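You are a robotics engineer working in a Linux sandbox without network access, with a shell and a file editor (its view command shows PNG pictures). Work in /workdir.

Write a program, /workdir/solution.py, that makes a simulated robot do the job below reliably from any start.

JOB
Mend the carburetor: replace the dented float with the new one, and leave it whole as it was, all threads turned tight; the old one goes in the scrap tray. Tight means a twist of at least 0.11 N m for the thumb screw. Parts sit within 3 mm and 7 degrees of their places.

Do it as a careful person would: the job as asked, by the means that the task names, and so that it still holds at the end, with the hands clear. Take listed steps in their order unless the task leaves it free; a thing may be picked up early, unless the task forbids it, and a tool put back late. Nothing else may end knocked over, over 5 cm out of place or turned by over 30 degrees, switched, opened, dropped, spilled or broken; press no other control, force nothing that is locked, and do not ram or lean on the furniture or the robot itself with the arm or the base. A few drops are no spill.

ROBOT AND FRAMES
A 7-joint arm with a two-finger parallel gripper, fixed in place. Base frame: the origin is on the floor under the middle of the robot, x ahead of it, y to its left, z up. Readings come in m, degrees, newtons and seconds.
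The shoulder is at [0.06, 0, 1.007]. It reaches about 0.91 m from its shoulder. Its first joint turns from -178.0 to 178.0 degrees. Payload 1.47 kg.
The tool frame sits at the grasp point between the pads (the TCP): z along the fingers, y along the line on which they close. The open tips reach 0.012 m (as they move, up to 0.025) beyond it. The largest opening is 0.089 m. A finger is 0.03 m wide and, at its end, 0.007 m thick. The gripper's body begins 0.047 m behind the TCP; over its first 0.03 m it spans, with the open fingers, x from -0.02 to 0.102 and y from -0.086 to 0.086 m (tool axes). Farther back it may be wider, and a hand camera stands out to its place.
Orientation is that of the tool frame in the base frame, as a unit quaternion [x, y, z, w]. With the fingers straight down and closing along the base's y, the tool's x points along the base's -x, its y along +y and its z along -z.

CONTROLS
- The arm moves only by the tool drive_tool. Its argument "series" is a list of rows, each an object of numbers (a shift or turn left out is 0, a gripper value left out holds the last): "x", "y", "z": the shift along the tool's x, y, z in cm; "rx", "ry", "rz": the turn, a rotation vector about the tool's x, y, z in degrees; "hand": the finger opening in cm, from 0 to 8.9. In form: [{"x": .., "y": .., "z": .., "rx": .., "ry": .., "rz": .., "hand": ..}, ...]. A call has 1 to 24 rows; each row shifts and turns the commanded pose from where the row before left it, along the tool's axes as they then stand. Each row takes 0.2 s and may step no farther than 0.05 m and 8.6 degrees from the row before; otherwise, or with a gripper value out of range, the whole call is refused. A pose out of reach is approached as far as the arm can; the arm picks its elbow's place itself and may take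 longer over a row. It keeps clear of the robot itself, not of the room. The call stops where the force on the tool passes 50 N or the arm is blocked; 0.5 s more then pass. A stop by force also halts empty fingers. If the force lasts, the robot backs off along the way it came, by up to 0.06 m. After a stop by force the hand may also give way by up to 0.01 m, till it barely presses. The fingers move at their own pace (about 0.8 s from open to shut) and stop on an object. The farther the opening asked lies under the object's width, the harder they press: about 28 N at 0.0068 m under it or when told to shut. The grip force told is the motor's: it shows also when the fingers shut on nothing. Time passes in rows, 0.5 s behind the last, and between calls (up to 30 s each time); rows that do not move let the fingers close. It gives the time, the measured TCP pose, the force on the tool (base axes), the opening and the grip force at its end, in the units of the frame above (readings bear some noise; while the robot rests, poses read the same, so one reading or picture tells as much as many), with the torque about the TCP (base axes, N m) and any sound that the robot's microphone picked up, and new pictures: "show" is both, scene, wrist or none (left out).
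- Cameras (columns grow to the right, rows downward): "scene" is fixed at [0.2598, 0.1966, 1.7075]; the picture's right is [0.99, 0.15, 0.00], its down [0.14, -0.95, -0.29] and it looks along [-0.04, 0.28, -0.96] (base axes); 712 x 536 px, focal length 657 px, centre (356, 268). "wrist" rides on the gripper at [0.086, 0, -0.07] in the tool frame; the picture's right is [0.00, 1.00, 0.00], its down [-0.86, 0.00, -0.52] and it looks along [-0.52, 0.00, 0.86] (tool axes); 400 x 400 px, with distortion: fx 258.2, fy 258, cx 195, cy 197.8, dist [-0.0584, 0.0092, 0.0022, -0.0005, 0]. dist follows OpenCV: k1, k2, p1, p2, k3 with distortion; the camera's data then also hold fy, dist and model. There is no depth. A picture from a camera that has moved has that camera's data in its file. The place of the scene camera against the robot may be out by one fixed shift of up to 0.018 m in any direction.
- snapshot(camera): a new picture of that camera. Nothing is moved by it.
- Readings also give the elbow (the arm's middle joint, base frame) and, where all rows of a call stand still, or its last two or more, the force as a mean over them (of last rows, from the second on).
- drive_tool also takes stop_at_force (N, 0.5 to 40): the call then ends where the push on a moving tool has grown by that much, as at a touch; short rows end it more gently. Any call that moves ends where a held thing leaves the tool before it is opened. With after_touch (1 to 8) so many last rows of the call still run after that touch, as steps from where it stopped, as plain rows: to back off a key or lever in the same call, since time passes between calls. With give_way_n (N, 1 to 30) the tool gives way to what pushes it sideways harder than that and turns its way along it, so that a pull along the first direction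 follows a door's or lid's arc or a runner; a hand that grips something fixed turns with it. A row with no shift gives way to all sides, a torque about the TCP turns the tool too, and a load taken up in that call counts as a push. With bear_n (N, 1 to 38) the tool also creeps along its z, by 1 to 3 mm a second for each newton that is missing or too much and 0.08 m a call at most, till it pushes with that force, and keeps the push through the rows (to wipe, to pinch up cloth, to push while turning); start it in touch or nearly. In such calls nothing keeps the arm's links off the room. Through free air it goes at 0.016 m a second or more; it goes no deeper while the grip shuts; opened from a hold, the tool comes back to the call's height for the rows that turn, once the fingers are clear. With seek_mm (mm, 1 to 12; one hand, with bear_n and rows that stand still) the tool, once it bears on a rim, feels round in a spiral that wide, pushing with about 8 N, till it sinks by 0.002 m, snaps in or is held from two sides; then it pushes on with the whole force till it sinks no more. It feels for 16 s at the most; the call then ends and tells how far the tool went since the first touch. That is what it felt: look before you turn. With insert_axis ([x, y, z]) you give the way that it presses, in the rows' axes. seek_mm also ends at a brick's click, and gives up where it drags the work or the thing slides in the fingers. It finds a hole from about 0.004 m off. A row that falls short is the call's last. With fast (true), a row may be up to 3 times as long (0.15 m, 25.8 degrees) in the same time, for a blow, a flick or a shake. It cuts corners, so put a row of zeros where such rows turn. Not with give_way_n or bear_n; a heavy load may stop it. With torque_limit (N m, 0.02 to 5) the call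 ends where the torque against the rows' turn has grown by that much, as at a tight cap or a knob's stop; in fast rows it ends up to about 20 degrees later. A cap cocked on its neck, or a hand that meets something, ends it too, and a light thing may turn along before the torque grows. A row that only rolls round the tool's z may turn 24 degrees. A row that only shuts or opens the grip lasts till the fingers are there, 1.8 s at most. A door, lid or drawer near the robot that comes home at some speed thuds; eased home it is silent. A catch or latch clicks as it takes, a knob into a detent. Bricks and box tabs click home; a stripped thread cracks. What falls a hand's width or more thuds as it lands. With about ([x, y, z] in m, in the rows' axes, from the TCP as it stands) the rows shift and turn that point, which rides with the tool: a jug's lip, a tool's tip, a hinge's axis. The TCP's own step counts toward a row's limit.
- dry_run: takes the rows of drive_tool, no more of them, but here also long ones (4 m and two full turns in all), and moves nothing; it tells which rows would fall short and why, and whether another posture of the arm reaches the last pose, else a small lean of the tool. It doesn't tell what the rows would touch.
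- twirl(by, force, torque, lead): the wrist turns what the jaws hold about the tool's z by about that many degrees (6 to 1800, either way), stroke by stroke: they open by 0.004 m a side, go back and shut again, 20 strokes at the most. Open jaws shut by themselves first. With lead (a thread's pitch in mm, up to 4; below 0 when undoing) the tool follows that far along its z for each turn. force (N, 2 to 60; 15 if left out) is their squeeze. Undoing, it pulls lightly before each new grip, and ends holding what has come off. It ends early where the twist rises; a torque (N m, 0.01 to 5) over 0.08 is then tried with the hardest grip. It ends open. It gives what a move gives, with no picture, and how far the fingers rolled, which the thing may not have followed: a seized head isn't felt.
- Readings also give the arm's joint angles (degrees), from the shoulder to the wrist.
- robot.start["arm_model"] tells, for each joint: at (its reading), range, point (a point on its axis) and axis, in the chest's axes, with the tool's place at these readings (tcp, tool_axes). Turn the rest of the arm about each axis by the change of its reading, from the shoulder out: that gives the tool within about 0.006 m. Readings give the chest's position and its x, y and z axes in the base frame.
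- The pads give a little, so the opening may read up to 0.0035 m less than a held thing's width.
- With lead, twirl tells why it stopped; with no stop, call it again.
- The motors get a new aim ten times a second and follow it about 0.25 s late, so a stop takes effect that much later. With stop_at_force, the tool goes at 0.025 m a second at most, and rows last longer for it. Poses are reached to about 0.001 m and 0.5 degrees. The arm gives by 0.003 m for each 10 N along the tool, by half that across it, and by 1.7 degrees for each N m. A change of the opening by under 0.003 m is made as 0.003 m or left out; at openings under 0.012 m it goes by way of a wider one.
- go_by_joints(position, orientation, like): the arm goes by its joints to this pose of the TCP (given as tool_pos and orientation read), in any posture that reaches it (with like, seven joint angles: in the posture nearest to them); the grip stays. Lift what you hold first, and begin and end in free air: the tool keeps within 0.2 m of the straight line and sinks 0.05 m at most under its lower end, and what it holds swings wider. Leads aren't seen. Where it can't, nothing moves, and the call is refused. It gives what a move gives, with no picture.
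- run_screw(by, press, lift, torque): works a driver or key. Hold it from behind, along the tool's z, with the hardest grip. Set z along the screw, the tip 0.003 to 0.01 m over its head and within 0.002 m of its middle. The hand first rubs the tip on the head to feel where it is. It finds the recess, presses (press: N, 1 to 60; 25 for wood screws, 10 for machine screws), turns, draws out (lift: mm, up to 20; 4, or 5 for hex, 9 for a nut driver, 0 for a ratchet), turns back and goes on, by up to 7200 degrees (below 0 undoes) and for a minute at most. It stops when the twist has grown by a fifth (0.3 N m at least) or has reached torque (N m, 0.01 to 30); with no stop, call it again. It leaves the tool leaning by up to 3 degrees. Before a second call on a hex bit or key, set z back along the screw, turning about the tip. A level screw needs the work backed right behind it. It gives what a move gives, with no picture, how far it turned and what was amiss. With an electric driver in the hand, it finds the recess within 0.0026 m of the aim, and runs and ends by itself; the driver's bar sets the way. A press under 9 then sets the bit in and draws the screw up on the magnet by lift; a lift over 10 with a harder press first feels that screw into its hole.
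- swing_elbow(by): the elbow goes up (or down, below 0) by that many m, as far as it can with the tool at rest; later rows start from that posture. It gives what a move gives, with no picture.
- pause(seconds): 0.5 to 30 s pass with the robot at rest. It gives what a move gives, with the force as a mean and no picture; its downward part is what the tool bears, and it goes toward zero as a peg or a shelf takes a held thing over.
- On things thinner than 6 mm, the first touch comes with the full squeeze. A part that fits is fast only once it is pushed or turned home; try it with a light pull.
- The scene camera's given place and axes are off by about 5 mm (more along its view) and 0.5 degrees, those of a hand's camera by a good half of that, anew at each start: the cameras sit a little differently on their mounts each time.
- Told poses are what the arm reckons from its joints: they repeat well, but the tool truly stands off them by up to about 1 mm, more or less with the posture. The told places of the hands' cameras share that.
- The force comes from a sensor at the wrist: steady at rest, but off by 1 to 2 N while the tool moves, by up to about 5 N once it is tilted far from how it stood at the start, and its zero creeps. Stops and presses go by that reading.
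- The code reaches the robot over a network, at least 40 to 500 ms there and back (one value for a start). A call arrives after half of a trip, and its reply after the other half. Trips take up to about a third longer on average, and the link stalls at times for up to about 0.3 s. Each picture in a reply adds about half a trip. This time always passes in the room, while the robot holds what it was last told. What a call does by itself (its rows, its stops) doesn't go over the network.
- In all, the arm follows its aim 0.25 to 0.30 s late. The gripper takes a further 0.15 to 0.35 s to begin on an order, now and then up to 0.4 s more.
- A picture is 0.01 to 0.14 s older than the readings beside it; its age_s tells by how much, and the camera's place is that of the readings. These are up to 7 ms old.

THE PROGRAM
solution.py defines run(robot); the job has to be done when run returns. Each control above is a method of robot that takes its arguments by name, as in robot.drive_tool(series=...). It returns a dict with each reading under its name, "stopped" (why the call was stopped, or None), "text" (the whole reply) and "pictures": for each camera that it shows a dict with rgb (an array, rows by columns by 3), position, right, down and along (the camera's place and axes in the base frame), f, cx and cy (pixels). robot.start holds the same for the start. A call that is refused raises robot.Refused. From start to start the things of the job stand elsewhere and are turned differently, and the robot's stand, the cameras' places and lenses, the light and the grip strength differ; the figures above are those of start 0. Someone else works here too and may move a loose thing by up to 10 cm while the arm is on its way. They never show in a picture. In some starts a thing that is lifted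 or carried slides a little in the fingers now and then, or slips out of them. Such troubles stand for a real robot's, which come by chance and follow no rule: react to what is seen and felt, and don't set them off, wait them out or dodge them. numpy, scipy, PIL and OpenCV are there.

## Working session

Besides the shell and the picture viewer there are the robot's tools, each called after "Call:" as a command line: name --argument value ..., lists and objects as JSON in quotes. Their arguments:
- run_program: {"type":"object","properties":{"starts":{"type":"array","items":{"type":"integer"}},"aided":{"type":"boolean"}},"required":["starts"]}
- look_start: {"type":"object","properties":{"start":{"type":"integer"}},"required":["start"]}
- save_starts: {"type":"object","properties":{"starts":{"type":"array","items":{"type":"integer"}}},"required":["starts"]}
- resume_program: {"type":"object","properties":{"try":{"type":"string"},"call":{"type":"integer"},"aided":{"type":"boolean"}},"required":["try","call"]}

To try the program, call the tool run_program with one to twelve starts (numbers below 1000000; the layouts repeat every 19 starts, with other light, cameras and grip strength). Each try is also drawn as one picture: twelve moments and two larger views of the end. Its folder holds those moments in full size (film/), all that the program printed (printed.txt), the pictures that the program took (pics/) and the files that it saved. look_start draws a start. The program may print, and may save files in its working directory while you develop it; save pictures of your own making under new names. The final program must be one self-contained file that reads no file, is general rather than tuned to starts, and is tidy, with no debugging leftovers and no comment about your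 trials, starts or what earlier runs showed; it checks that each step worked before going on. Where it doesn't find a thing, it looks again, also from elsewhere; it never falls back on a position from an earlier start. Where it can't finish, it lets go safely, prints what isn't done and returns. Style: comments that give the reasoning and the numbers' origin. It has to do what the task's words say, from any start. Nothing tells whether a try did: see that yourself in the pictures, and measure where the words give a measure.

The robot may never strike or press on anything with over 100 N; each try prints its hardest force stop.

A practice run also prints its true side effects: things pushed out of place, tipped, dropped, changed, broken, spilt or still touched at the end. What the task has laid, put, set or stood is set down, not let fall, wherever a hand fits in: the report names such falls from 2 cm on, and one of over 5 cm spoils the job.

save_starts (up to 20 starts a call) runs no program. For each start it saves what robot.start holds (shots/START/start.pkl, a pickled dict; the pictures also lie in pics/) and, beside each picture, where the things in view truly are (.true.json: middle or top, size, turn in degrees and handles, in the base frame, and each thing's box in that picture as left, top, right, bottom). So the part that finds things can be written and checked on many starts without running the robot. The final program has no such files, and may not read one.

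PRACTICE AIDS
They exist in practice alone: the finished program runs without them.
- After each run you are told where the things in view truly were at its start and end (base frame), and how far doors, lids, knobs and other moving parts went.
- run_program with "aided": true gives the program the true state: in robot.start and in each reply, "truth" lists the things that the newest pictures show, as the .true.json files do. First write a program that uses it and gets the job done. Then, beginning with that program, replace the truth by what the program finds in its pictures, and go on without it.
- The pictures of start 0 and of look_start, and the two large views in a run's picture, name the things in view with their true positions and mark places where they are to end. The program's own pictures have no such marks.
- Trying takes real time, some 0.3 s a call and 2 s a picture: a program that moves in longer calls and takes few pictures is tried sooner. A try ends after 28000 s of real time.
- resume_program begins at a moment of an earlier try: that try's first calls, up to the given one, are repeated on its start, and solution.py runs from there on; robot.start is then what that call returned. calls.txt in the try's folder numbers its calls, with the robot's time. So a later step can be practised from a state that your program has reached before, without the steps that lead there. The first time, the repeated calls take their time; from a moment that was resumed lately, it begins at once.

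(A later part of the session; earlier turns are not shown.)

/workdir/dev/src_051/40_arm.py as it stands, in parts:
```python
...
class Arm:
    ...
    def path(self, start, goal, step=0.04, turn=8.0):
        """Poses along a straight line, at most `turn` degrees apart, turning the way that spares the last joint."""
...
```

```bash
cd /workdir; wc -c runs/051_*/printed.txt; cat runs/051_*/printed.txt; head -5 runs/051_start131/calls.txt | cut -c1-400; grep -n "twirl" runs/051_start131/calls.txt | cut -c1-300; cat dev/t40.py; cat dev/t50.py; ls runs/051_start139/pics | tail -8
```

```text
0 runs/051_start131/printed.txt
0 runs/051_start132/printed.txt
0 runs/051_start133/printed.txt
0 runs/051_start134/printed.txt
0 runs/051_start135/printed.txt
0 runs/051_start136/printed.txt
0 runs/051_start137/printed.txt
0 runs/051_start138/printed.txt
0 runs/051_start139/printed.txt
0 runs/051_start140/printed.txt
0 runs/051_start141/printed.txt
0 runs/051_start142/printed.txt
0 total
1 0.9 s drive_tool
2 4.1 s go_by_joints
3 4.9 s drive_tool
4 5.9 s drive_tool
5 7.2 s drive_tool
46:46 148.9 s twirl
48:48 226.5 s twirl
50:50 260.9 s twirl
94:94 382.9 s twirl
96:96 460.0 s twirl
98:98 494.1 s twirl
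467:467 1039.4 s twirl
469:469 1103.7 s twirl
471:471 1130.1 s twirl
514:514 1242.9 s twirl
516:516 1308.3 s twirl
518:518 1334.9 s twirl
import pickle,sys,glob,numpy as np
for r in sorted(glob.glob(f'runs/{sys.argv[1]}_start*')):
    d=pickle.load(open(r+'/shots.pkl','rb')); seen={}
    for p in d['pics']:
        t=p['truth']; t=t['things'] if isinstance(t,dict) else t
        for x in t or []:
            if 'centre' in x: seen.setdefault(x['name'],[]).append(x)
    def gap(a,b,m): return (1000*(np.array(b['centre'])-a['centre'])).round(),round((b['yaw']-a['yaw']+m/2)%m-m/2),b.get('tilt')
    print(r[-2:],'float',*gap(seen['dented float'][0],seen['new float'][-1],360),' baffle',*gap(seen['bowl baffle'][0],seen['bowl baffle'][-1],180),
      'flip',round(abs((seen['bowl baffle'][0]['yaw']-seen['bowl baffle'][-1]['yaw']+180)%360-180)),' horn',*gap(seen['air horn'][0],seen['air horn'][-1],360))
import sys,json,glob,os,numpy as np,cv2
run,a,b=sys.argv[1],int(sys.argv[2]),int(sys.argv[3])
num=lambda f:int(os.path.basename(f).split('_')[0])
ims=[]
for f in sorted(glob.glob(f'runs/{run}/pics/*.png'),key=num):
    n=num(f)
    if a<=n<=b and len(ims)<20:
        im=cv2.resize(cv2.imread(f),(300,300)); cv2.putText(im,f'{n}',(4,16),0,0.55,(0,255,255),2); ims.append(im)
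        j=json.load(open(f[:-3]+'json')); print(n,np.round(j['position'],3),end='; ')
while len(ims)%5: ims.append(np.zeros((300,300,3),np.uint8))
cv2.imwrite('v/m.png',np.vstack([np.hstack(ims[i:i+5]) for i in range(0,len(ims),5)]))
541_wrist.json
541_wrist.png
544_wrist.json
544_wrist.png
547_wrist.json
547_wrist.png
550_wrist.json
550_wrist.png
```

View /workdir/runs/051_start139/film.png

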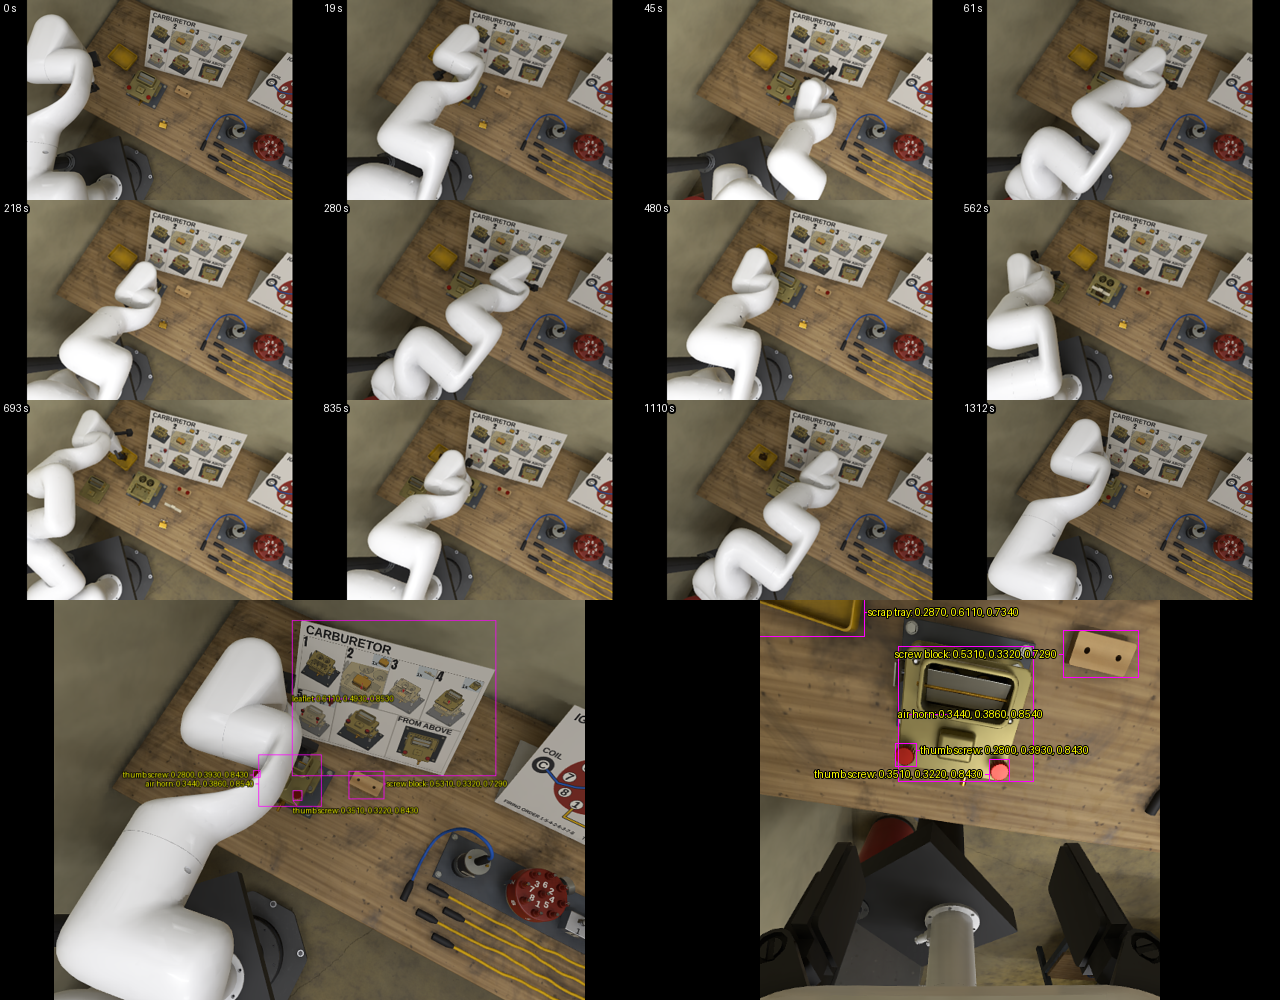

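```bash
cd /workdir && cmp solution.py dev/solution_051.py && echo same && wc -l solution.py && cat dev/t50.py && ls -d */ | head -50 && ls tries 2>/dev/null | tail -15
```

```text
same
2341 solution.py
import sys,json,glob,os,numpy as np,cv2
run,a,b=sys.argv[1],int(sys.argv[2]),int(sys.argv[3])
num=lambda f:int(os.path.basename(f).split('_')[0])
ims=[]
for f in sorted(glob.glob(f'runs/{run}/pics/*.png'),key=num):
    n=num(f)
    if a<=n<=b and len(ims)<20:
        im=cv2.resize(cv2.imread(f),(300,300)); cv2.putText(im,f'{n}',(4,16),0,0.55,(0,255,255),2); ims.append(im)
        j=json.load(open(f[:-3]+'json')); print(n,np.round(j['position'],3),end='; ')
while len(ims)%5: ims.append(np.zeros((300,300,3),np.uint8))
cv2.imwrite('v/m.png',np.vstack([np.hstack(ims[i:i+5]) for i in range(0,len(ims),5)]))
dev/
pics/
runs/
shots/
src/
start0/
v/
```

```bash
cd /workdir && ls runs | tail -14; for s in 131 132 133 134 135 136 137 138 139 140 141 142; do d=runs/051_start$s; echo $s $(wc -l < $d/calls.txt) $(ls $d/pics/*.png | wc -l) $(grep -c twirl $d/calls.txt) $(tail -1 $d/calls.txt); done; ls runs/051_start133; head -5 runs/051_start133/calls.txt; grep -n "^def \|^class " solution.py
```

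```text
051_start131
051_start132
051_start133
051_start134
051_start135
051_start136
051_start137
051_start138
051_start139
051_start140
051_start141
051_start142
x48
x49
131 543 105 12 543 1365.1 s drive_tool
132 559 116 12 559 1680.7 s drive_tool
133 606 124 12 606 1744.3 s drive_tool
134 569 108 12 569 1499.0 s drive_tool
135 599 112 12 599 1446.0 s drive_tool
136 550 107 12 550 1470.8 s drive_tool
137 553 100 12 553 1446.3 s drive_tool
138 562 111 12 562 1372.7 s drive_tool
139 515 100 12 515 1311.8 s drive_tool
140 527 101 12 527 1382.0 s drive_tool
141 559 107 12 559 1442.0 s drive_tool
142 570 109 12 570 1533.2 s drive_tool
calls.txt
film
film.png
pics
printed.txt
solution.py
1 1.0 s drive_tool
2 4.6 s go_by_joints
3 5.6 s drive_tool
4 6.6 s drive_tool
5 8.2 s drive_tool
29:class Trouble(Exception):
33:class Missed(Trouble):
37:class Cramped(Trouble):
41:class Stuck(Trouble):
45:class OutOfReach(Trouble):
49:class Lost(Trouble):
57:def pose(x=0.0, y=0.0, z=0.0, yaw=0.0, pitch=0.0, roll=0.0):
61:def frame(axes, origin):
67:def inverse(T):
71:def place(T, points):
75:def shifted(T, by):
79:def at_height(T, z):
83:def at_height_all(points, z):
87:def turn_matrix(rotation_vector):
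91:def turn_vector(axes):
95:def unit(vector):
99:def rounded(matrix):
104:def wrap(angle):
108:def bearing(v):
112:def turn_about(axis, start, end):
117:def corner(a, b, opposite):
122:def lean(T):
127:def apart(A, B):
132:def between(A, B, share):
137:def turned_up(direction):
145:def hand_down(position, side, tilt=0.0):
154:def outline(half_x, half_y, radius, z, x=0.0, y=0.0, steps=6):
164:def circle(radius, z, x=0.0, y=0.0):
168:def prism(half_x, half_y, radius, z0, z1, x=0.0, y=0.0, bevel=0.0):
177:def cylinder(radius, z0, z1, x=0.0, y=0.0):
181:def box(x0, x1, y0, y1, z0, z1):
185:class Solid:
207:class Shape:
291:def float_shape(name, cue, edges):
313:def fingertip_reach(opening):
319:def hand_boxes(opening):
336:def tint(r, g, b):
341:def brownness(r, g, b):
366:def camera_pose(picture):
371:def bench_colour(pictures):
380:class View:
486:def along_curve(points, pixels):
500:def visible_edges(shape, T, view, blockers):
530:def find_edges(view, cue, pixels, normals, reach):
546:def colour_seen(shape, T, views, blockers=()):
551:def red_spill(T, views, blockers):
566:def fit(shape, T, views, freedom=LYING, axes=np.eye(3), reaches=(8, 6, 4, 3, 2.5), blockers=()):
603:def edge_field(picture, faint):
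611:class Chart:
657:def candidates(shape, view, level, up, count, blockers):
689:def edge_votes(view, grid, ways):
701:def fallen_poses(shape, point, views, level):
733:def calibrate(views):
794:def camera_side(tool):
799:def looking_at(point, side, tilt, distance):
805:class Arm:
982:class Thing:
997:def surface(corners, spacing):
1006:def hand_points(millimetres, fingers_only=False):
1015:def part_points(shape):
1027:def grips(shape, askew):
1047:def edge_grips(edge):
1063:class Bench:
1215:def spot_carburetor(view):
1232:def merit(found):
1237:class Workplace:
1594:class Seat:
1612:class Thread(Seat):
1628:class Bin:
1647:class Parking:
1661:class Layover(Parking):
1671:class Anywhere(Parking):
1683:class Tipping(Layover):
1710:class Planner(Workplace):
1955:class Handler(Planner):
2272:class Repair(Handler):
2332:def run(robot):
```

```bash
cd /workdir && sed -n 1955,2341p solution.py
```

```text
class Handler(Planner):
    """Moves things from where they are to where they should be."""

    def __init__(self, arm):
        super().__init__(arm)
        # The grip on the held thing, and its pose in the tool frame before any sliding.
        self.grip, self.as_taken = None, None

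    def pick(self, thing, grip, hold):
        arm, around = self.arm, grip.tool @ pose(y=hold.aside)
        thing.pose = hold.pose
        # The fingers come down from above, but onto the edge of a plate along their own length.
        before = pose(z=-0.03 if grip.becomes else 0.0)
        self.set_fingers(hold.opening)
        self.travel(self.above(thing.pose @ around @ before))
        self.confirm(thing, arm.look())
        goal = thing.pose @ around
        arm.feel(at_height(goal @ before, arm.aim[2, 3]))
        if arm.feel(goal @ before, force=5) or grip.becomes and arm.feel(goal, force=5):
            # A touch just short of the goal is what the thing lies on.
            if arm.tool[2, 3] > goal[2, 3] + 2.5 * MM:
                thing.known = False
                raise Missed(f"the hand met something beside the {thing.shape.name}")
            arm.feel(shifted(arm.aim, 0.5 * MM * UP), force=14)
        self.confirm(thing, arm.look())
        goal = at_height(thing.pose @ around, arm.aim[2, 3])
        if apart(arm.tool, goal)[0] > 1 * MM:
            arm.feel(goal, force=5)

        arm.shut()
        held = grip.becomes or grip
        if not held.width - 4 * MM < arm.opening < grip.width + 2.5 * MM:
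            thing.known = False
            arm.open(hold.opening)
            raise Missed(f"the fingers did not close on the {thing.shape.name}")
        threaded = self.threaded(thing)
        if threaded:
            # Twirling also brings the tool's axis onto the screw's.
            self.unscrew(thing)
            thing.pose = arm.tool @ inverse(grip.tool)
        # The pads square the part up and centre it between them; its place along them stays as it was seen.
        self.held, self.grip, arm.held_width = thing, held, held.width
        off = (inverse(arm.tool) @ thing.pose - inverse(grip.tool))[:3, 3]
        self.in_hand = self.as_taken = shifted(inverse(held.tool), off * (1, 0, 1))
        if threaded:
            # Twirling leaves the hand wound up. It is turned back while the screw's tip is still in the air horn.
            arm.move(frame(goal[:3, :3], arm.tool[:3, 3]))
        # A part that catches on something pulls; the air horn alone weighs 4.4 N.
        taken_at = arm.aim
        if arm.feel(self.above(arm.aim, 0.008), force=14):
            arm.feel(taken_at, force=14)
            thing.known = False
            self.let_go(hold.opening)
            raise Missed(f"the {thing.shape.name} is caught")

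    def push_out(self, thing):
        """Pushes a thing that cannot be gripped where it lies."""
        arm, stroke = self.arm, None if self.threaded(thing) else self.stroke(thing)
        if stroke is None:
            raise OutOfReach(f"there is no way to take the {thing.shape.name}")
        self.set_fingers(0.0)
        with suppress(OutOfReach):
            self.travel(self.above(stroke[0]))
            if not arm.feel(stroke[0], force=5) and not arm.feel(stroke[1], force=8):
                return
        self.unreachable.append(stroke[0])

    def regard(self, view):
        """Measures whether the held thing has slid or turned in the fingers."""
        thing, tool = self.held, self.arm.tool
        taken, blockers = tool @ self.as_taken, self.blockers(thing)
        level = unit(np.cross(UP, tool[:3, 1]))
        axes = np.column_stack([level, tool[:3, 1], np.cross(level, tool[:3, 1])])
        slid, turned = [max((fit(thing.shape, shifted(taken, down * axes[:, 2]), [view], PINCHED * only, axes,
                                 blockers=blockers) for down in (0, 5 * MM, 10 * MM)), key=lambda f: f.support)
                        for only in ((1, 1, 1, 1, 0.01, 1), 1)]
        # One picture leaves a part's place unsure by 2 mm, by more along the sight line, and its turn by 3 degrees.
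        found = turned if turned.support > max(slid.support + 0.15, 0.7) and apart(turned.pose, taken)[1] > 4 else slid
        if found.support > 0.4:
            length, angle = apart(found.pose, taken)
            across = np.linalg.norm(np.cross((found.pose - taken)[:3, 3], unit(taken[:3, 3] - view.eye)))
            changed = length > 2.2 * MM and across > 1.3 * MM or angle > 4
            self.in_hand = inverse(tool) @ found.pose if changed else self.as_taken.copy()
            self.in_hand[1, 3] = self.as_taken[1, 3]

    def carry(self, goal):
        """Travels with the held thing, keeping low: should it slip, it neither bounces far nor falls into something."""
        for bend in self.low_way(self.arm.aim, goal):
            with suppress(OutOfReach):
                self.travel(self.above(bend))
        self.travel(goal)

    def put(self, goal):
        """Sets the held thing down at the goal and lets go. Raises Trouble, still holding it, if that fails."""
        arm, thing = self.arm, self.held
        self.bench.furnish(self.others())
        # The planned grip had room. If a millimetre's difference seems to take that away, touch will tell.
        targets, width = goal.targets(self, thing), self.grip.width
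        hold = self.best_hold(targets, inverse(self.in_hand), width) or self.best_hold(targets, self.grip.tool, width)
        if hold is None:
            raise Cramped(f"there is no room to put the {thing.shape.name} down")
        target = hold.pose
        try:
            self.carry(self.above(shifted(target @ inverse(self.in_hand), (goal.entry + 0.02) * UP)))
        except OutOfReach:
            self.unreachable.append(target @ inverse(self.in_hand))
            raise
        target = self.take_aim(target, goal)
        touched = arm.feel(shifted(target @ inverse(self.in_hand), (goal.entry + 6 * MM) * UP), force=5)
        if touched and not isinstance(goal, (Anywhere, Tipping)):
            self.distrust(goal, target)
            raise Stuck(f"the {thing.shape.name} met something on its way down")
        for aside in SEARCH if isinstance(goal, Seat) else SEARCH[:1]:
            target = self.take_aim(target, goal)
            if self.lower(shifted(target, self.bench.frame[:3, :2] @ aside), goal):
                break
        else:
            self.distrust(goal, target)
            raise Stuck(f"the {thing.shape.name} does not go down into its place")
        thing.pose = target
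        if goal.slack is not None:
            # Feeling for the seat may have pushed it along its slack.
            along = target[:3, :3] @ goal.slack
            off = along @ (target - self.pose_of(thing))[:3, 3]
            if abs(off) > 1 * MM:
                arm.feel(shifted(arm.aim, off * along + 0.5 * MM * UP), force=8)
        if isinstance(goal, Thread):
            # A screw that has slid or turned in the fingers is gripped anew where it stands.
            true_grip = frame(target[:3, :3], np.r_[self.pose_of(thing)[:2, 3], target[2, 3]]) @ inverse(self.as_taken)
            length, angle = apart(arm.tool, true_grip)
            if length > 3 * MM or angle > 4:
                self.held = None
                arm.open(hold.opening)
                arm.feel(true_grip)
            self.screw_in(thing)
        if isinstance(goal, Tipping):
            self.held, thing.pose = None, goal.flat
            arm.open(goal.opening)
            for shift in goal.strokes:
                arm.feel(shifted(arm.aim, shift), force=8)
        self.let_go(max(hold.opening, arm.opening))

    def take_aim(self, target, goal):
        """Looks at the held thing and at a loose holder, which may have shifted; returns the target as it now lies."""
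        view = self.arm.look()
        self.regard(view)
        if goal.holder not in (self.block, self.tray):
            return target
        before = goal.holder.pose
        self.confirm(goal.holder, view)
        return goal.holder.pose @ inverse(before) @ target

    def distrust(self, goal, target):
        """After a failure to put something there, a place on the bench is given up, a loose holder measured anew."""
        if goal.holder is None:
            self.bench.shun(target[:3, 3], 0.04)
        elif goal.holder is not self.body:
            goal.holder.known = False

    def lower(self, target, goal):
        """Lowers the held thing until it rests; returns whether it got down to the target, else lifts it again."""
        arm = self.arm

        def gap():
            return self.pose_of(self.held)[2, 3] - target[2, 3]

        tool = target @ inverse(self.in_hand)
        arm.feel(at_height(tool, max(arm.aim[2, 3], tool[2, 3] + goal.entry + 3 * MM)), force=8)
        at_rest, deepest = arm.force, tool[2, 3] - 4 * MM
        # The second push is firmer, since a light one also ends at a mere graze.
        for force in (3, 6, 3, 3):
            arm.feel(at_height(arm.aim, deepest), force=force, creep=0.03)
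            push = (arm.force - at_rest) * (1, 1, 0)
            if gap() < goal.play:
                break
            # A slope pushes it towards the middle of its seat.
            if np.linalg.norm(push) > 1.0:
                arm.feel(shifted(arm.aim, 0.7 * MM * unit(push)), force=8)
            elif force > 3:
                break
        if gap() > goal.play:
            self.regard(arm.look())
        if gap() > goal.play and isinstance(goal, Seat):
            arm.seek(3 * MM)
        if gap() < goal.play:
            return True
        arm.feel(shifted(arm.aim, (goal.entry + 3 * MM - min(gap(), goal.entry)) * UP), force=12)
        return False

    def let_go(self, opening):
        self.held = None
        self.arm.open(opening)
        self.back_off()

    def back_off(self):
        """Rises straight up until the hand is clear of everything."""
        clear = self.above(self.arm.aim, 0.008)
        if apart(clear, self.arm.aim)[0] > 1 * MM:
            self.arm.feel(clear, force=14)

    def check(self, thing, goal):
        """Looks at a thing from three sides; returns whether it is at the goal."""
        point = thing.middle()
        distance = 0.16 + np.ptp(thing.shape.points, axis=0).max() / 2
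        first = np.copysign(65, self.arm.twist(self.arm.aim))
        # Slanting views tell heights best, but a float lies deep in the bowl or the tray.
        tilt = 12 if thing in (self.old_float, self.new_float) else 0
        views = [self.look_at(point, twist, tilt + (0 if twist else 10), distance) for twist in (first, 0, -first)]
        if goal.holder in (self.block, self.tray):
            self.refit(goal.holder, views)
        found = self.refine(thing, thing.pose, views, [thing.pose])
        thing.known = merit(found) > self.FOUND
        if thing.known:
            thing.pose = found.pose
        return thing.known and goal.holds(self, thing)

    def find_again(self, thing):
        """Locates a thing, and what stood or stands close by it: that may have been moved with it, or knocked."""
        nearby = [] if thing.pose is None else self.neighbours(thing)
        self.locate(thing)
        for other in dict.fromkeys(nearby + self.neighbours(thing)):
            with suppress(Lost):
                self.locate(other)

    def bring(self, thing, goal):
        """Gets a thing to a goal and sees it there, starting over from wherever it is after any mishap."""
        move, place_to, troubles, failures, doubts = None, goal, [], 0, 0
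        self.unreachable = []
        for _ in range(20):
            try:
                self.recover()
                for holder in {goal.holder, place_to.holder} & {self.block, self.tray}:
                    if not holder.known:
                        self.locate(holder)
                if self.held is None:
                    # The mishap may have come only after the thing was set down.
                    if thing.known and goal.holds(self, thing) and self.check(thing, goal):
                        return
                    if not thing.known:
                        self.find_again(thing)
                        if goal.holds(self, thing):
                            return
                    move = self.plan(thing, goal)
                    if move is None:
                        # A second look may show a way to grip it; only then is it pushed.
                        thing.known, doubts = False, doubts + 1
                        if doubts > 1:
                            self.push_out(thing)
                        continue
                    place_to, failures = move.goal, 0
                    self.pick(move.thing, move.grip, move.start)
                moved = self.held
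                self.put(place_to)
                if moved is not thing:
                    self.locate(moved)
                elif place_to is not goal:
                    thing.known = False
                elif self.check(thing, goal):
                    return
            except Trouble as trouble:
                troubles.append(str(trouble))
                if isinstance(trouble, Lost) or troubles.count(troubles[-1]) > 3:
                    raise
                if isinstance(trouble, Missed) and troubles.count(troubles[-1]) > 1:
                    self.unreachable.append(move.start.pose @ move.grip.tool)
                # Twice stuck in one grip, the part may not sit in the fingers as believed: it is taken up afresh.
                failures += isinstance(trouble, (Stuck, OutOfReach))
                if isinstance(trouble, Cramped) or failures == 2:
                    place_to = self.free_hole(thing) if isinstance(place_to, Thread) else Anywhere()
                    failures = 0
        raise Trouble(f"the {thing.shape.name} could not be brought to its place")

    def recover(self):
        """Brings the hand and what is known of the held thing into a state from which to start over."""
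        if self.held and not self.arm.held_width:
            # It is first looked for on whatever lies straight below.
            thing, T = self.held, self.pose_of(self.held)
            self.bench.furnish(self.others())
            thing.pose = shifted(T, -max(self.bench.clearance(T[None, :3, 3]) - 0.01, 0.0) * UP)
            thing.known, self.held = False, None
        self.back_off()

    def strokes(self, turns, **options):
        """One spell of twirling. Returns the turns made and why it stopped early, if it did."""
        arm, height = self.arm, self.arm.tool[2, 3]
        made, why = arm.twirl(turns, SCREW_PITCH, **options)
        if not why:
            # Near the last joint's end the hand creeps up the screw, so it is put back in height and turned back.
            back = pose(yaw=np.copysign(60, arm.reply["joint angles"][6]))[:3, :3] @ arm.tool[:3, :3]
            arm.move(at_height(frame(back, arm.tool[:3, 3]), height - made * SCREW_PITCH))
        return made, why

    def unscrew(self, screw):
        """Turns the gripped screw out. It comes free after 6.5 turns; a spell manages two or three."""
        screw.tight, turns = False, 0.0
        while turns > -10:
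            made, why = self.strokes(-5)
            if "come off" in why:
                return
            turns += min(made, -1)
        screw.known = False
        raise Trouble("the thumb screw does not come out")

    def screw_in(self, screw):
        """Turns the held screw in until it is tight. After 8.5 turns the fingertips would near the air horn."""
        self.held, left = None, 8.5
        while left > 0.2 and not screw.tight:
            made, why = self.strokes(min(left, 5), torque=TIGHT)
            screw.tight = "rose to the torque asked" in why
            screw.pose = shifted(screw.pose, -made * SCREW_PITCH * UP)
            left -= max(made, 0.5)


# --------------------------------------------------------------------------
# The job
# --------------------------------------------------------------------------

class Repair(Handler):
    def steps(self):
        """The order of the leaflet, each step with the words that tell that it is still to do."""
        horn_seat = Seat(self.body, np.eye(4), 7 * MM)
        baffle_seat = Seat(self.body, BAFFLE_HOME, 6 * MM)
        float_seat = Seat(self.body, FLOAT_HOME, 9 * MM, slack=X)
        threads = [Thread(self.body, hole) for hole in SCREW_HOLES]
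        return [("find the carburetor", self.survey),
                ("take out the first screw", lambda: self.park_screw(self.screws[0])),
                ("take out the second screw", lambda: self.park_screw(self.screws[1])),
                ("lift off the air horn", lambda: self.bring(self.horn, Parking())),
                ("lift out the baffle", lambda: self.take_out(self.baffle, baffle_seat, Parking())),
                ("put the dented float in the tray", lambda: self.take_out(self.old_float, float_seat, Bin(self.tray))),
                ("fit the new float", lambda: self.bring(self.new_float, float_seat)),
                ("put the baffle back", lambda: self.bring(self.baffle, baffle_seat)),
                ("put the air horn back", lambda: self.bring(self.horn, horn_seat)),
                ("tighten the first screw", lambda: self.bring(self.screws[0], threads[0])),
                ("tighten the second screw", lambda: self.bring(self.screws[1], threads[1])),
                ("see that the dented float is still in the tray", self.look_into_tray)]

    def park_screw(self, screw):
        if not self.block.known:
            self.locate(self.block)
        self.bring(screw, self.free_hole(screw))

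    def take_out(self, thing, seat, goal):
        """Moves a part that has just been laid bare; the open body is measured in the same views."""
        views = [self.look_at(self.body.pose[:3, 3], twist, 15, 0.2) for twist in (-70, 0, 70)]
        self.refit(self.body, views, LEVEL)
        thing.pose = self.body.pose @ seat.offset
        self.refit(thing, views)
        self.bring(thing, goal)

    def look_into_tray(self):
        if not self.check(self.old_float, Bin(self.tray)):
            self.bring(self.old_float, Bin(self.tray))

    def attempt(self, step):
        """Does a step, and once more from the beginning if it has failed."""
        try:
            step()
        except Trouble:
            if self.bench:
                self.recover()
            step()

    def withdraw(self):
        """Sets down whatever is still held, and takes the hand well clear."""
        for _ in range(3):
            try:
                if self.bench:
                    self.recover()
                    if self.held:
                        self.put(Anywhere())
                    self.travel(self.resting())
                return
            except (Trouble, self.arm.robot.Refused) as trouble:
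                print(f"While withdrawing: {trouble}.")


def run(robot):
    repair = Repair(Arm(robot))
    steps = repair.steps()
    try:
        while steps:
            repair.attempt(steps[0][1])
            steps.pop(0)
    except (Trouble, robot.Refused) as trouble:
        print(f"Stopped: {trouble}. Not done: {'; '.join(name for name, _ in steps)}.")
    repair.withdraw()
```

View /workdir/runs/051_start133/film.png

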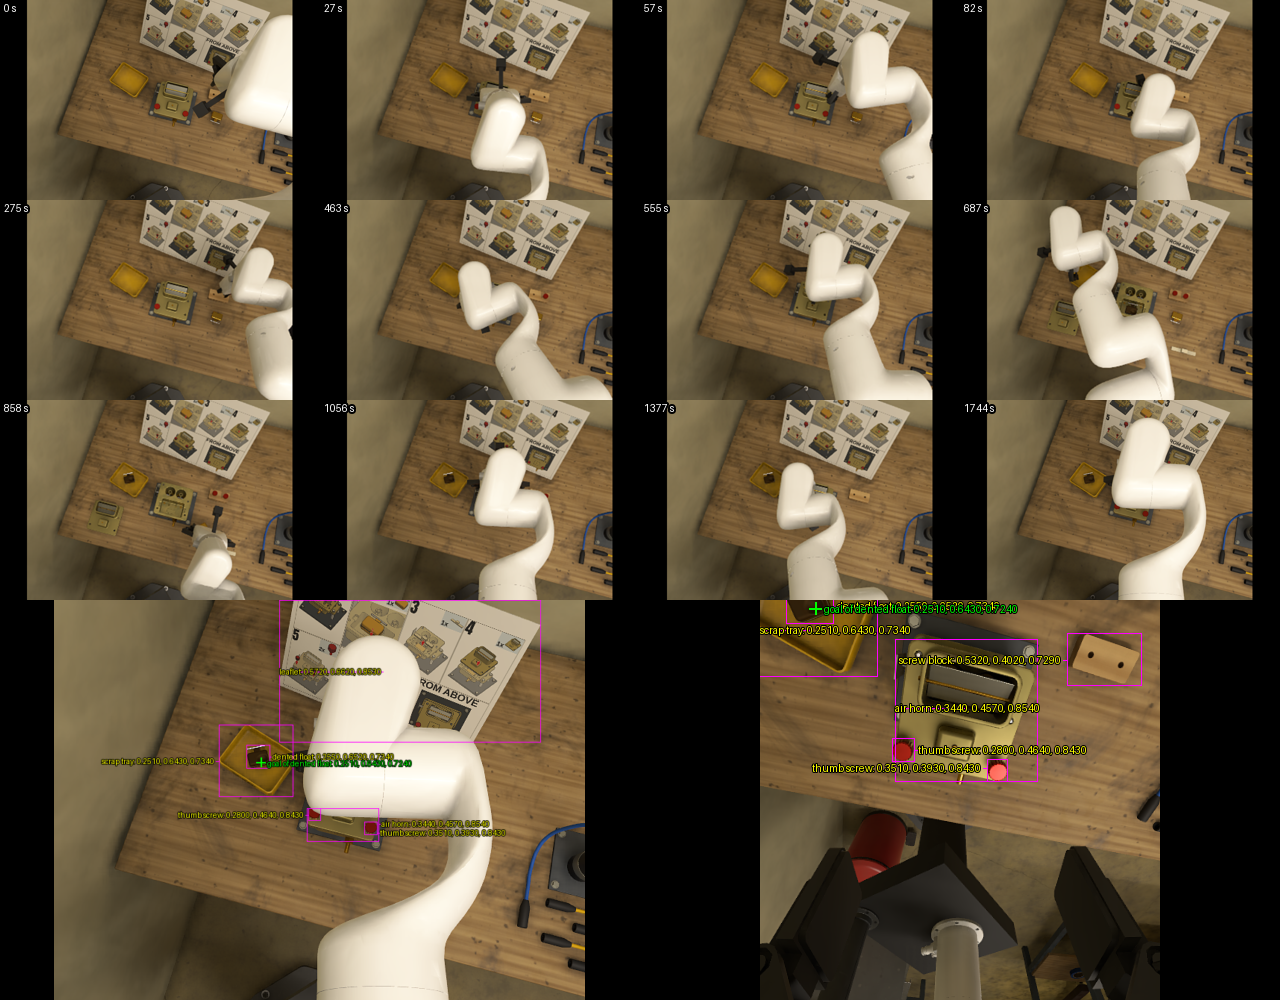

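```bash
cd /workdir && cat > dev/t60.py <<'EOF'
import sys,glob,os,numpy as np,cv2
run=sys.argv[1]; out=sys.argv[2]
num=lambda f:int(os.path.basename(f).split('_')[0])
ims=[]
for f in sorted(glob.glob(f'runs/{run}/pics/*.png'),key=num):
    im=cv2.resize(cv2.imread(f),(140,140),interpolation=cv2.INTER_AREA); cv2.putText(im,f'{num(f)}',(2,12),0,0.42,(0,255,255),1); ims.append(im)
W=13
while len(ims)%W: ims.append(np.zeros((140,140,3),np.uint8))
cv2.imwrite(out,np.vstack([np.hstack(ims[i:i+W]) for i in range(0,len(ims),W)]))
EOF
for s in 131 132 133 134 135 136 137 138 139 140 141 142; do python3 dev/t60.py 051_start$s v/all_$s.png; done; ls runs/051_start133/pics | head; cat runs/051_start133/printed.txt
```

```text
000_scene.json
000_scene.png
000_wrist.json
000_wrist.png
005_wrist.json
005_wrist.png
007_wrist.json
007_wrist.png
010_wrist.json
010_wrist.png
```

View /workdir/v/all_133.png

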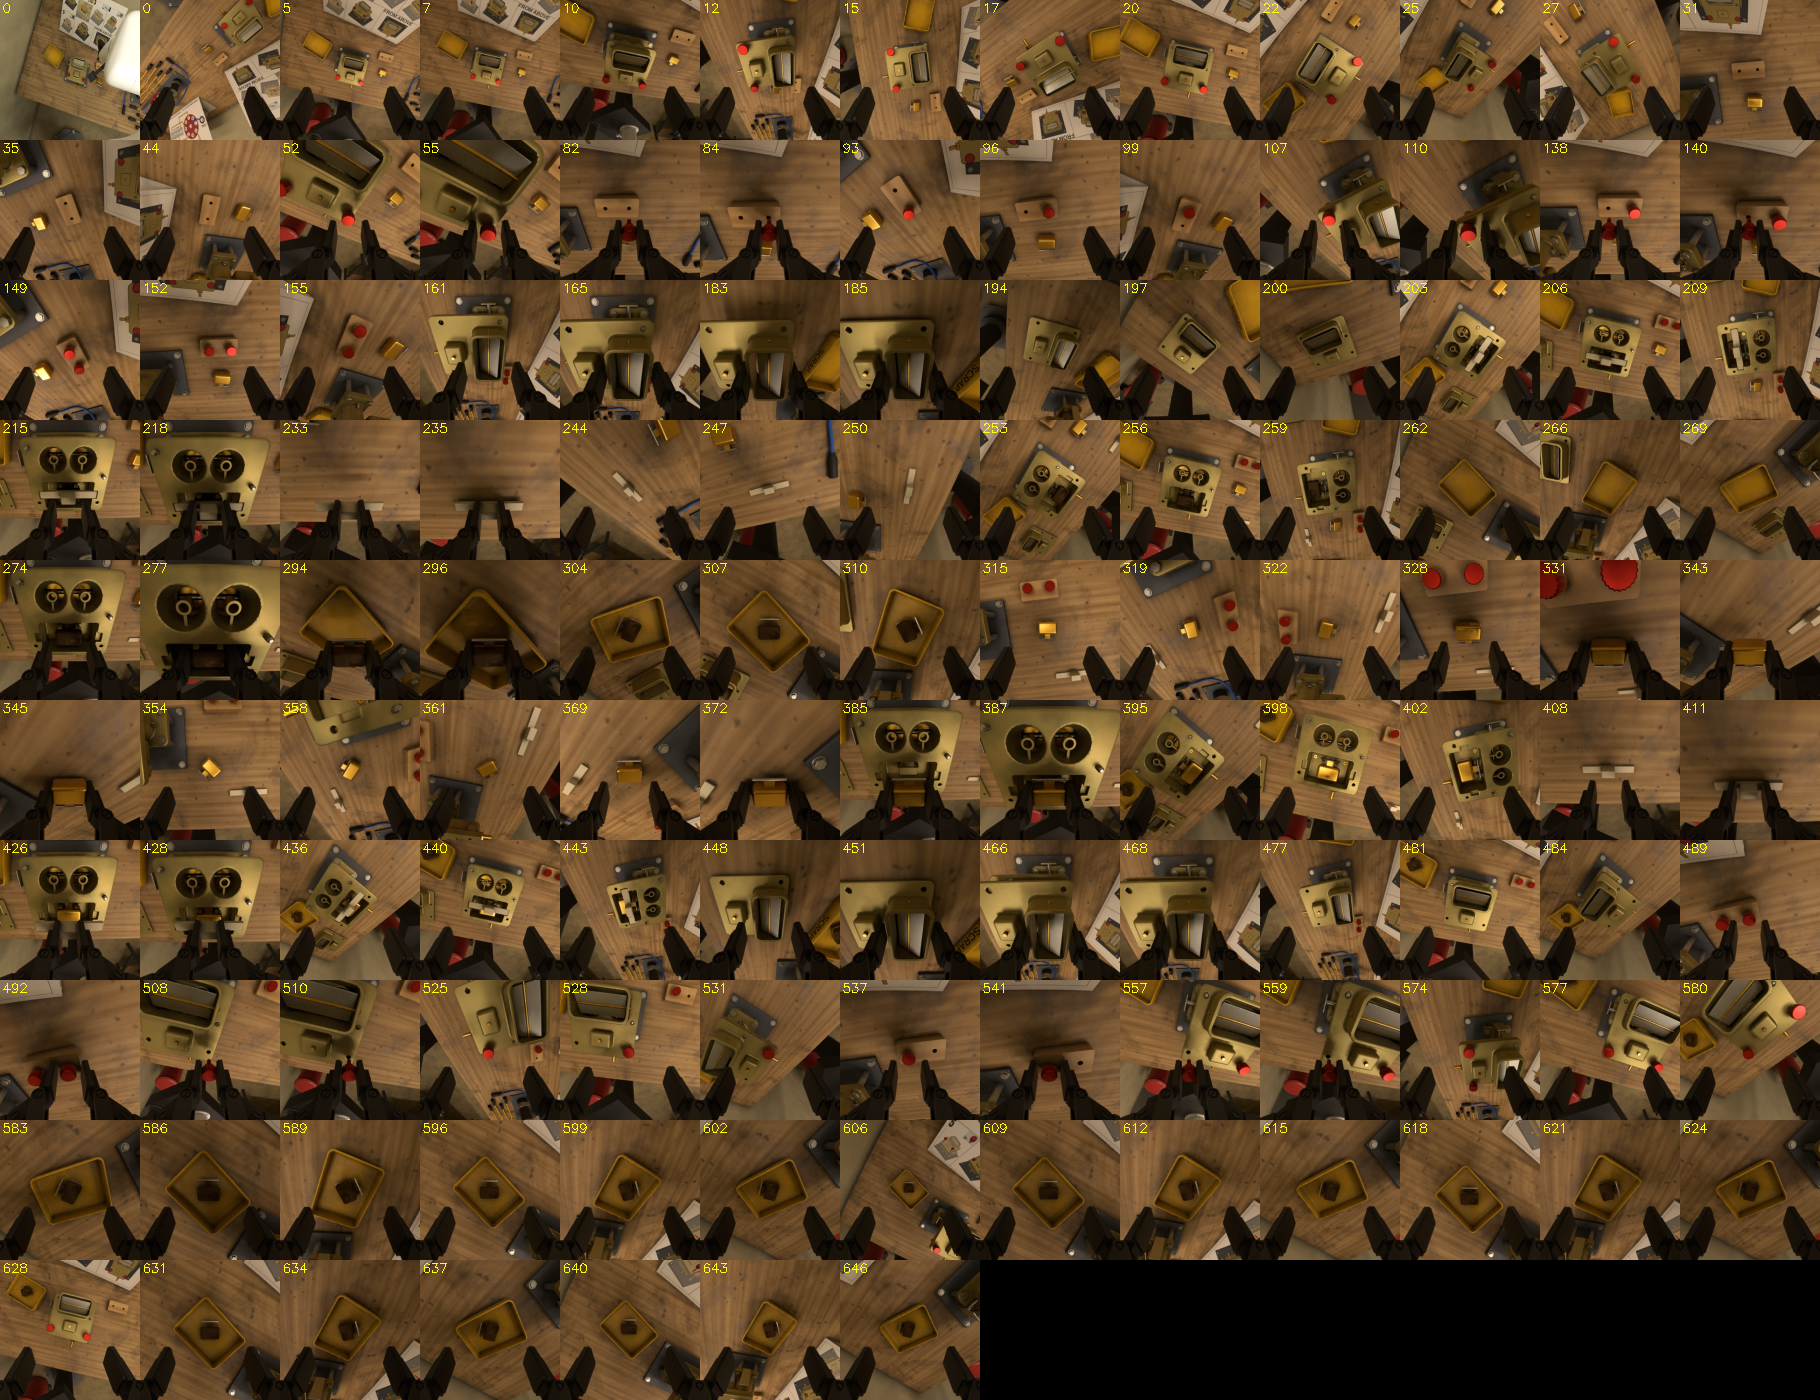

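View /workdir/v/all_132.png

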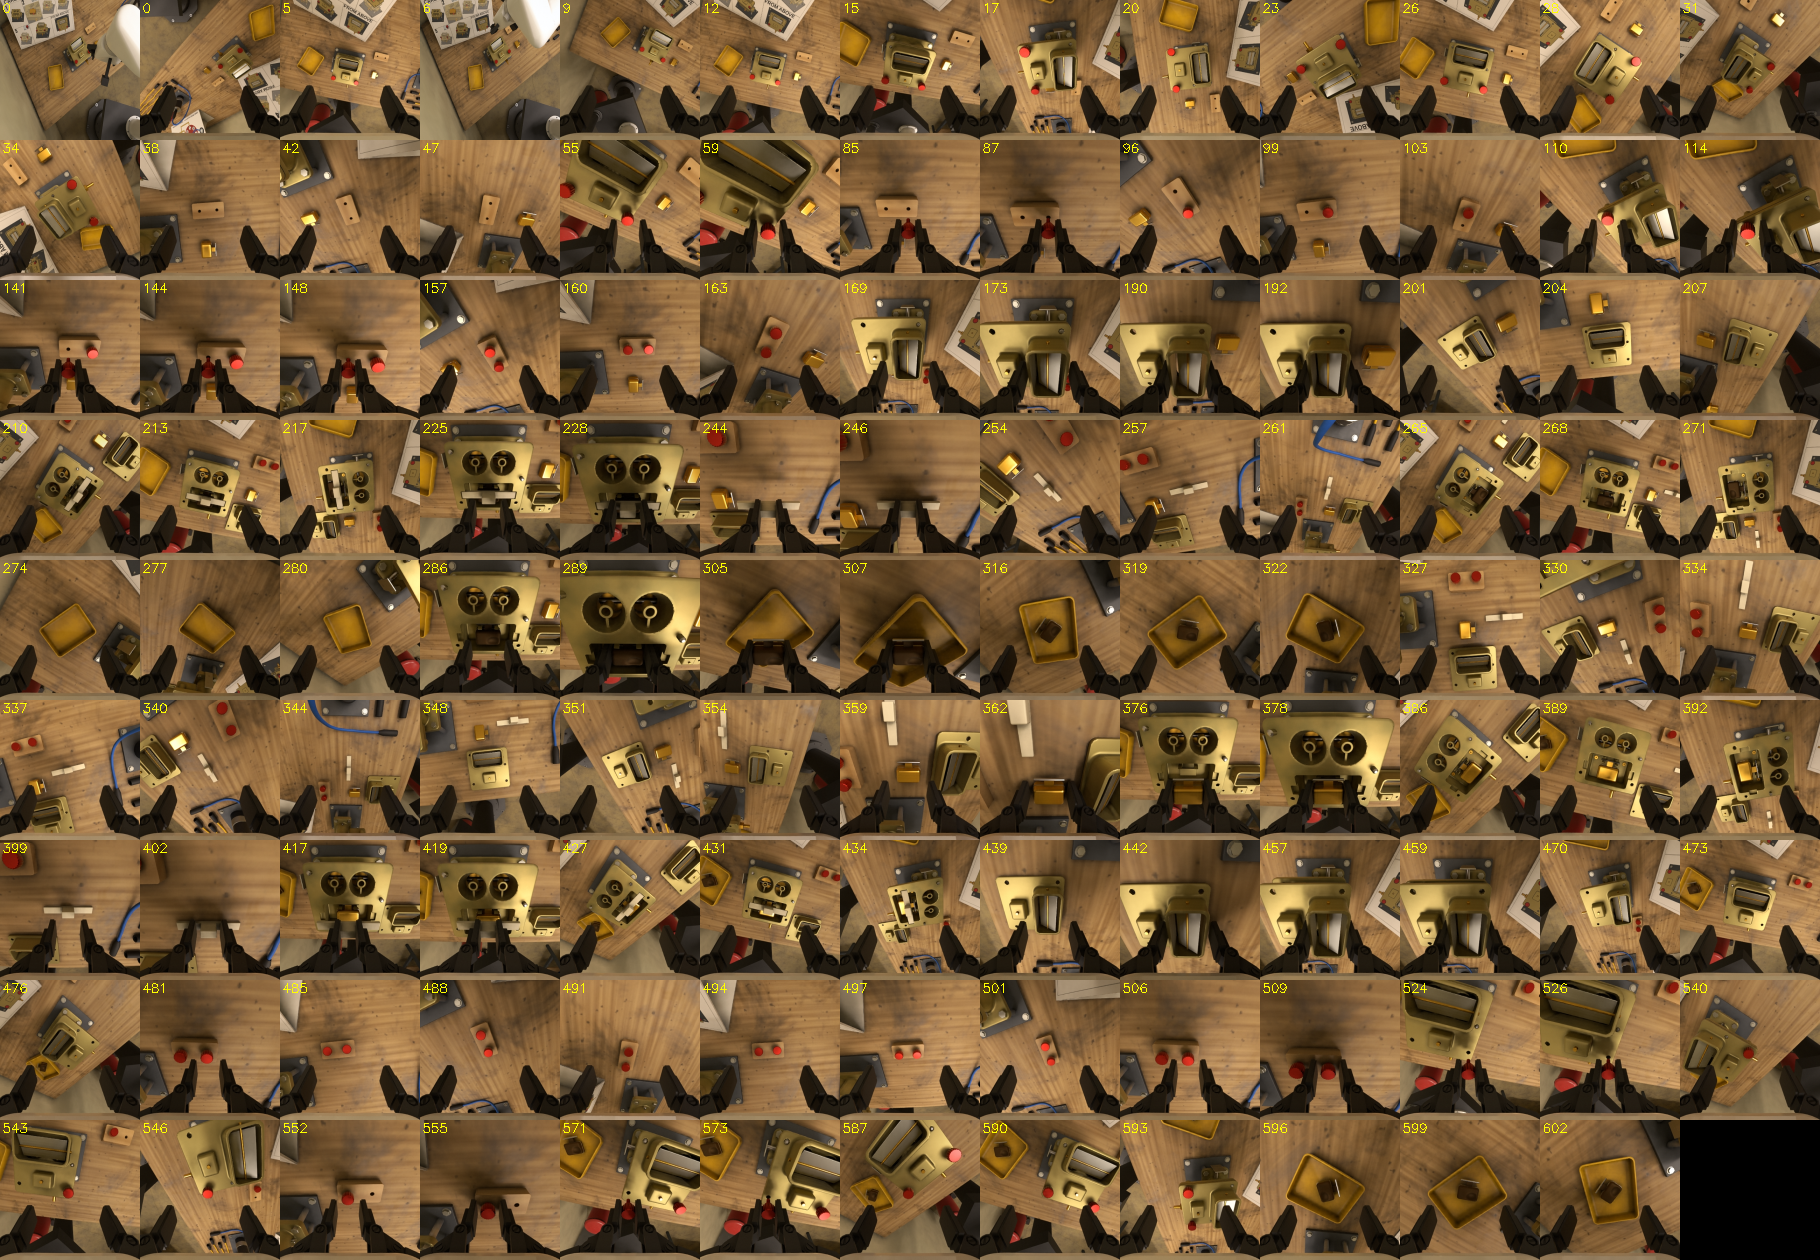

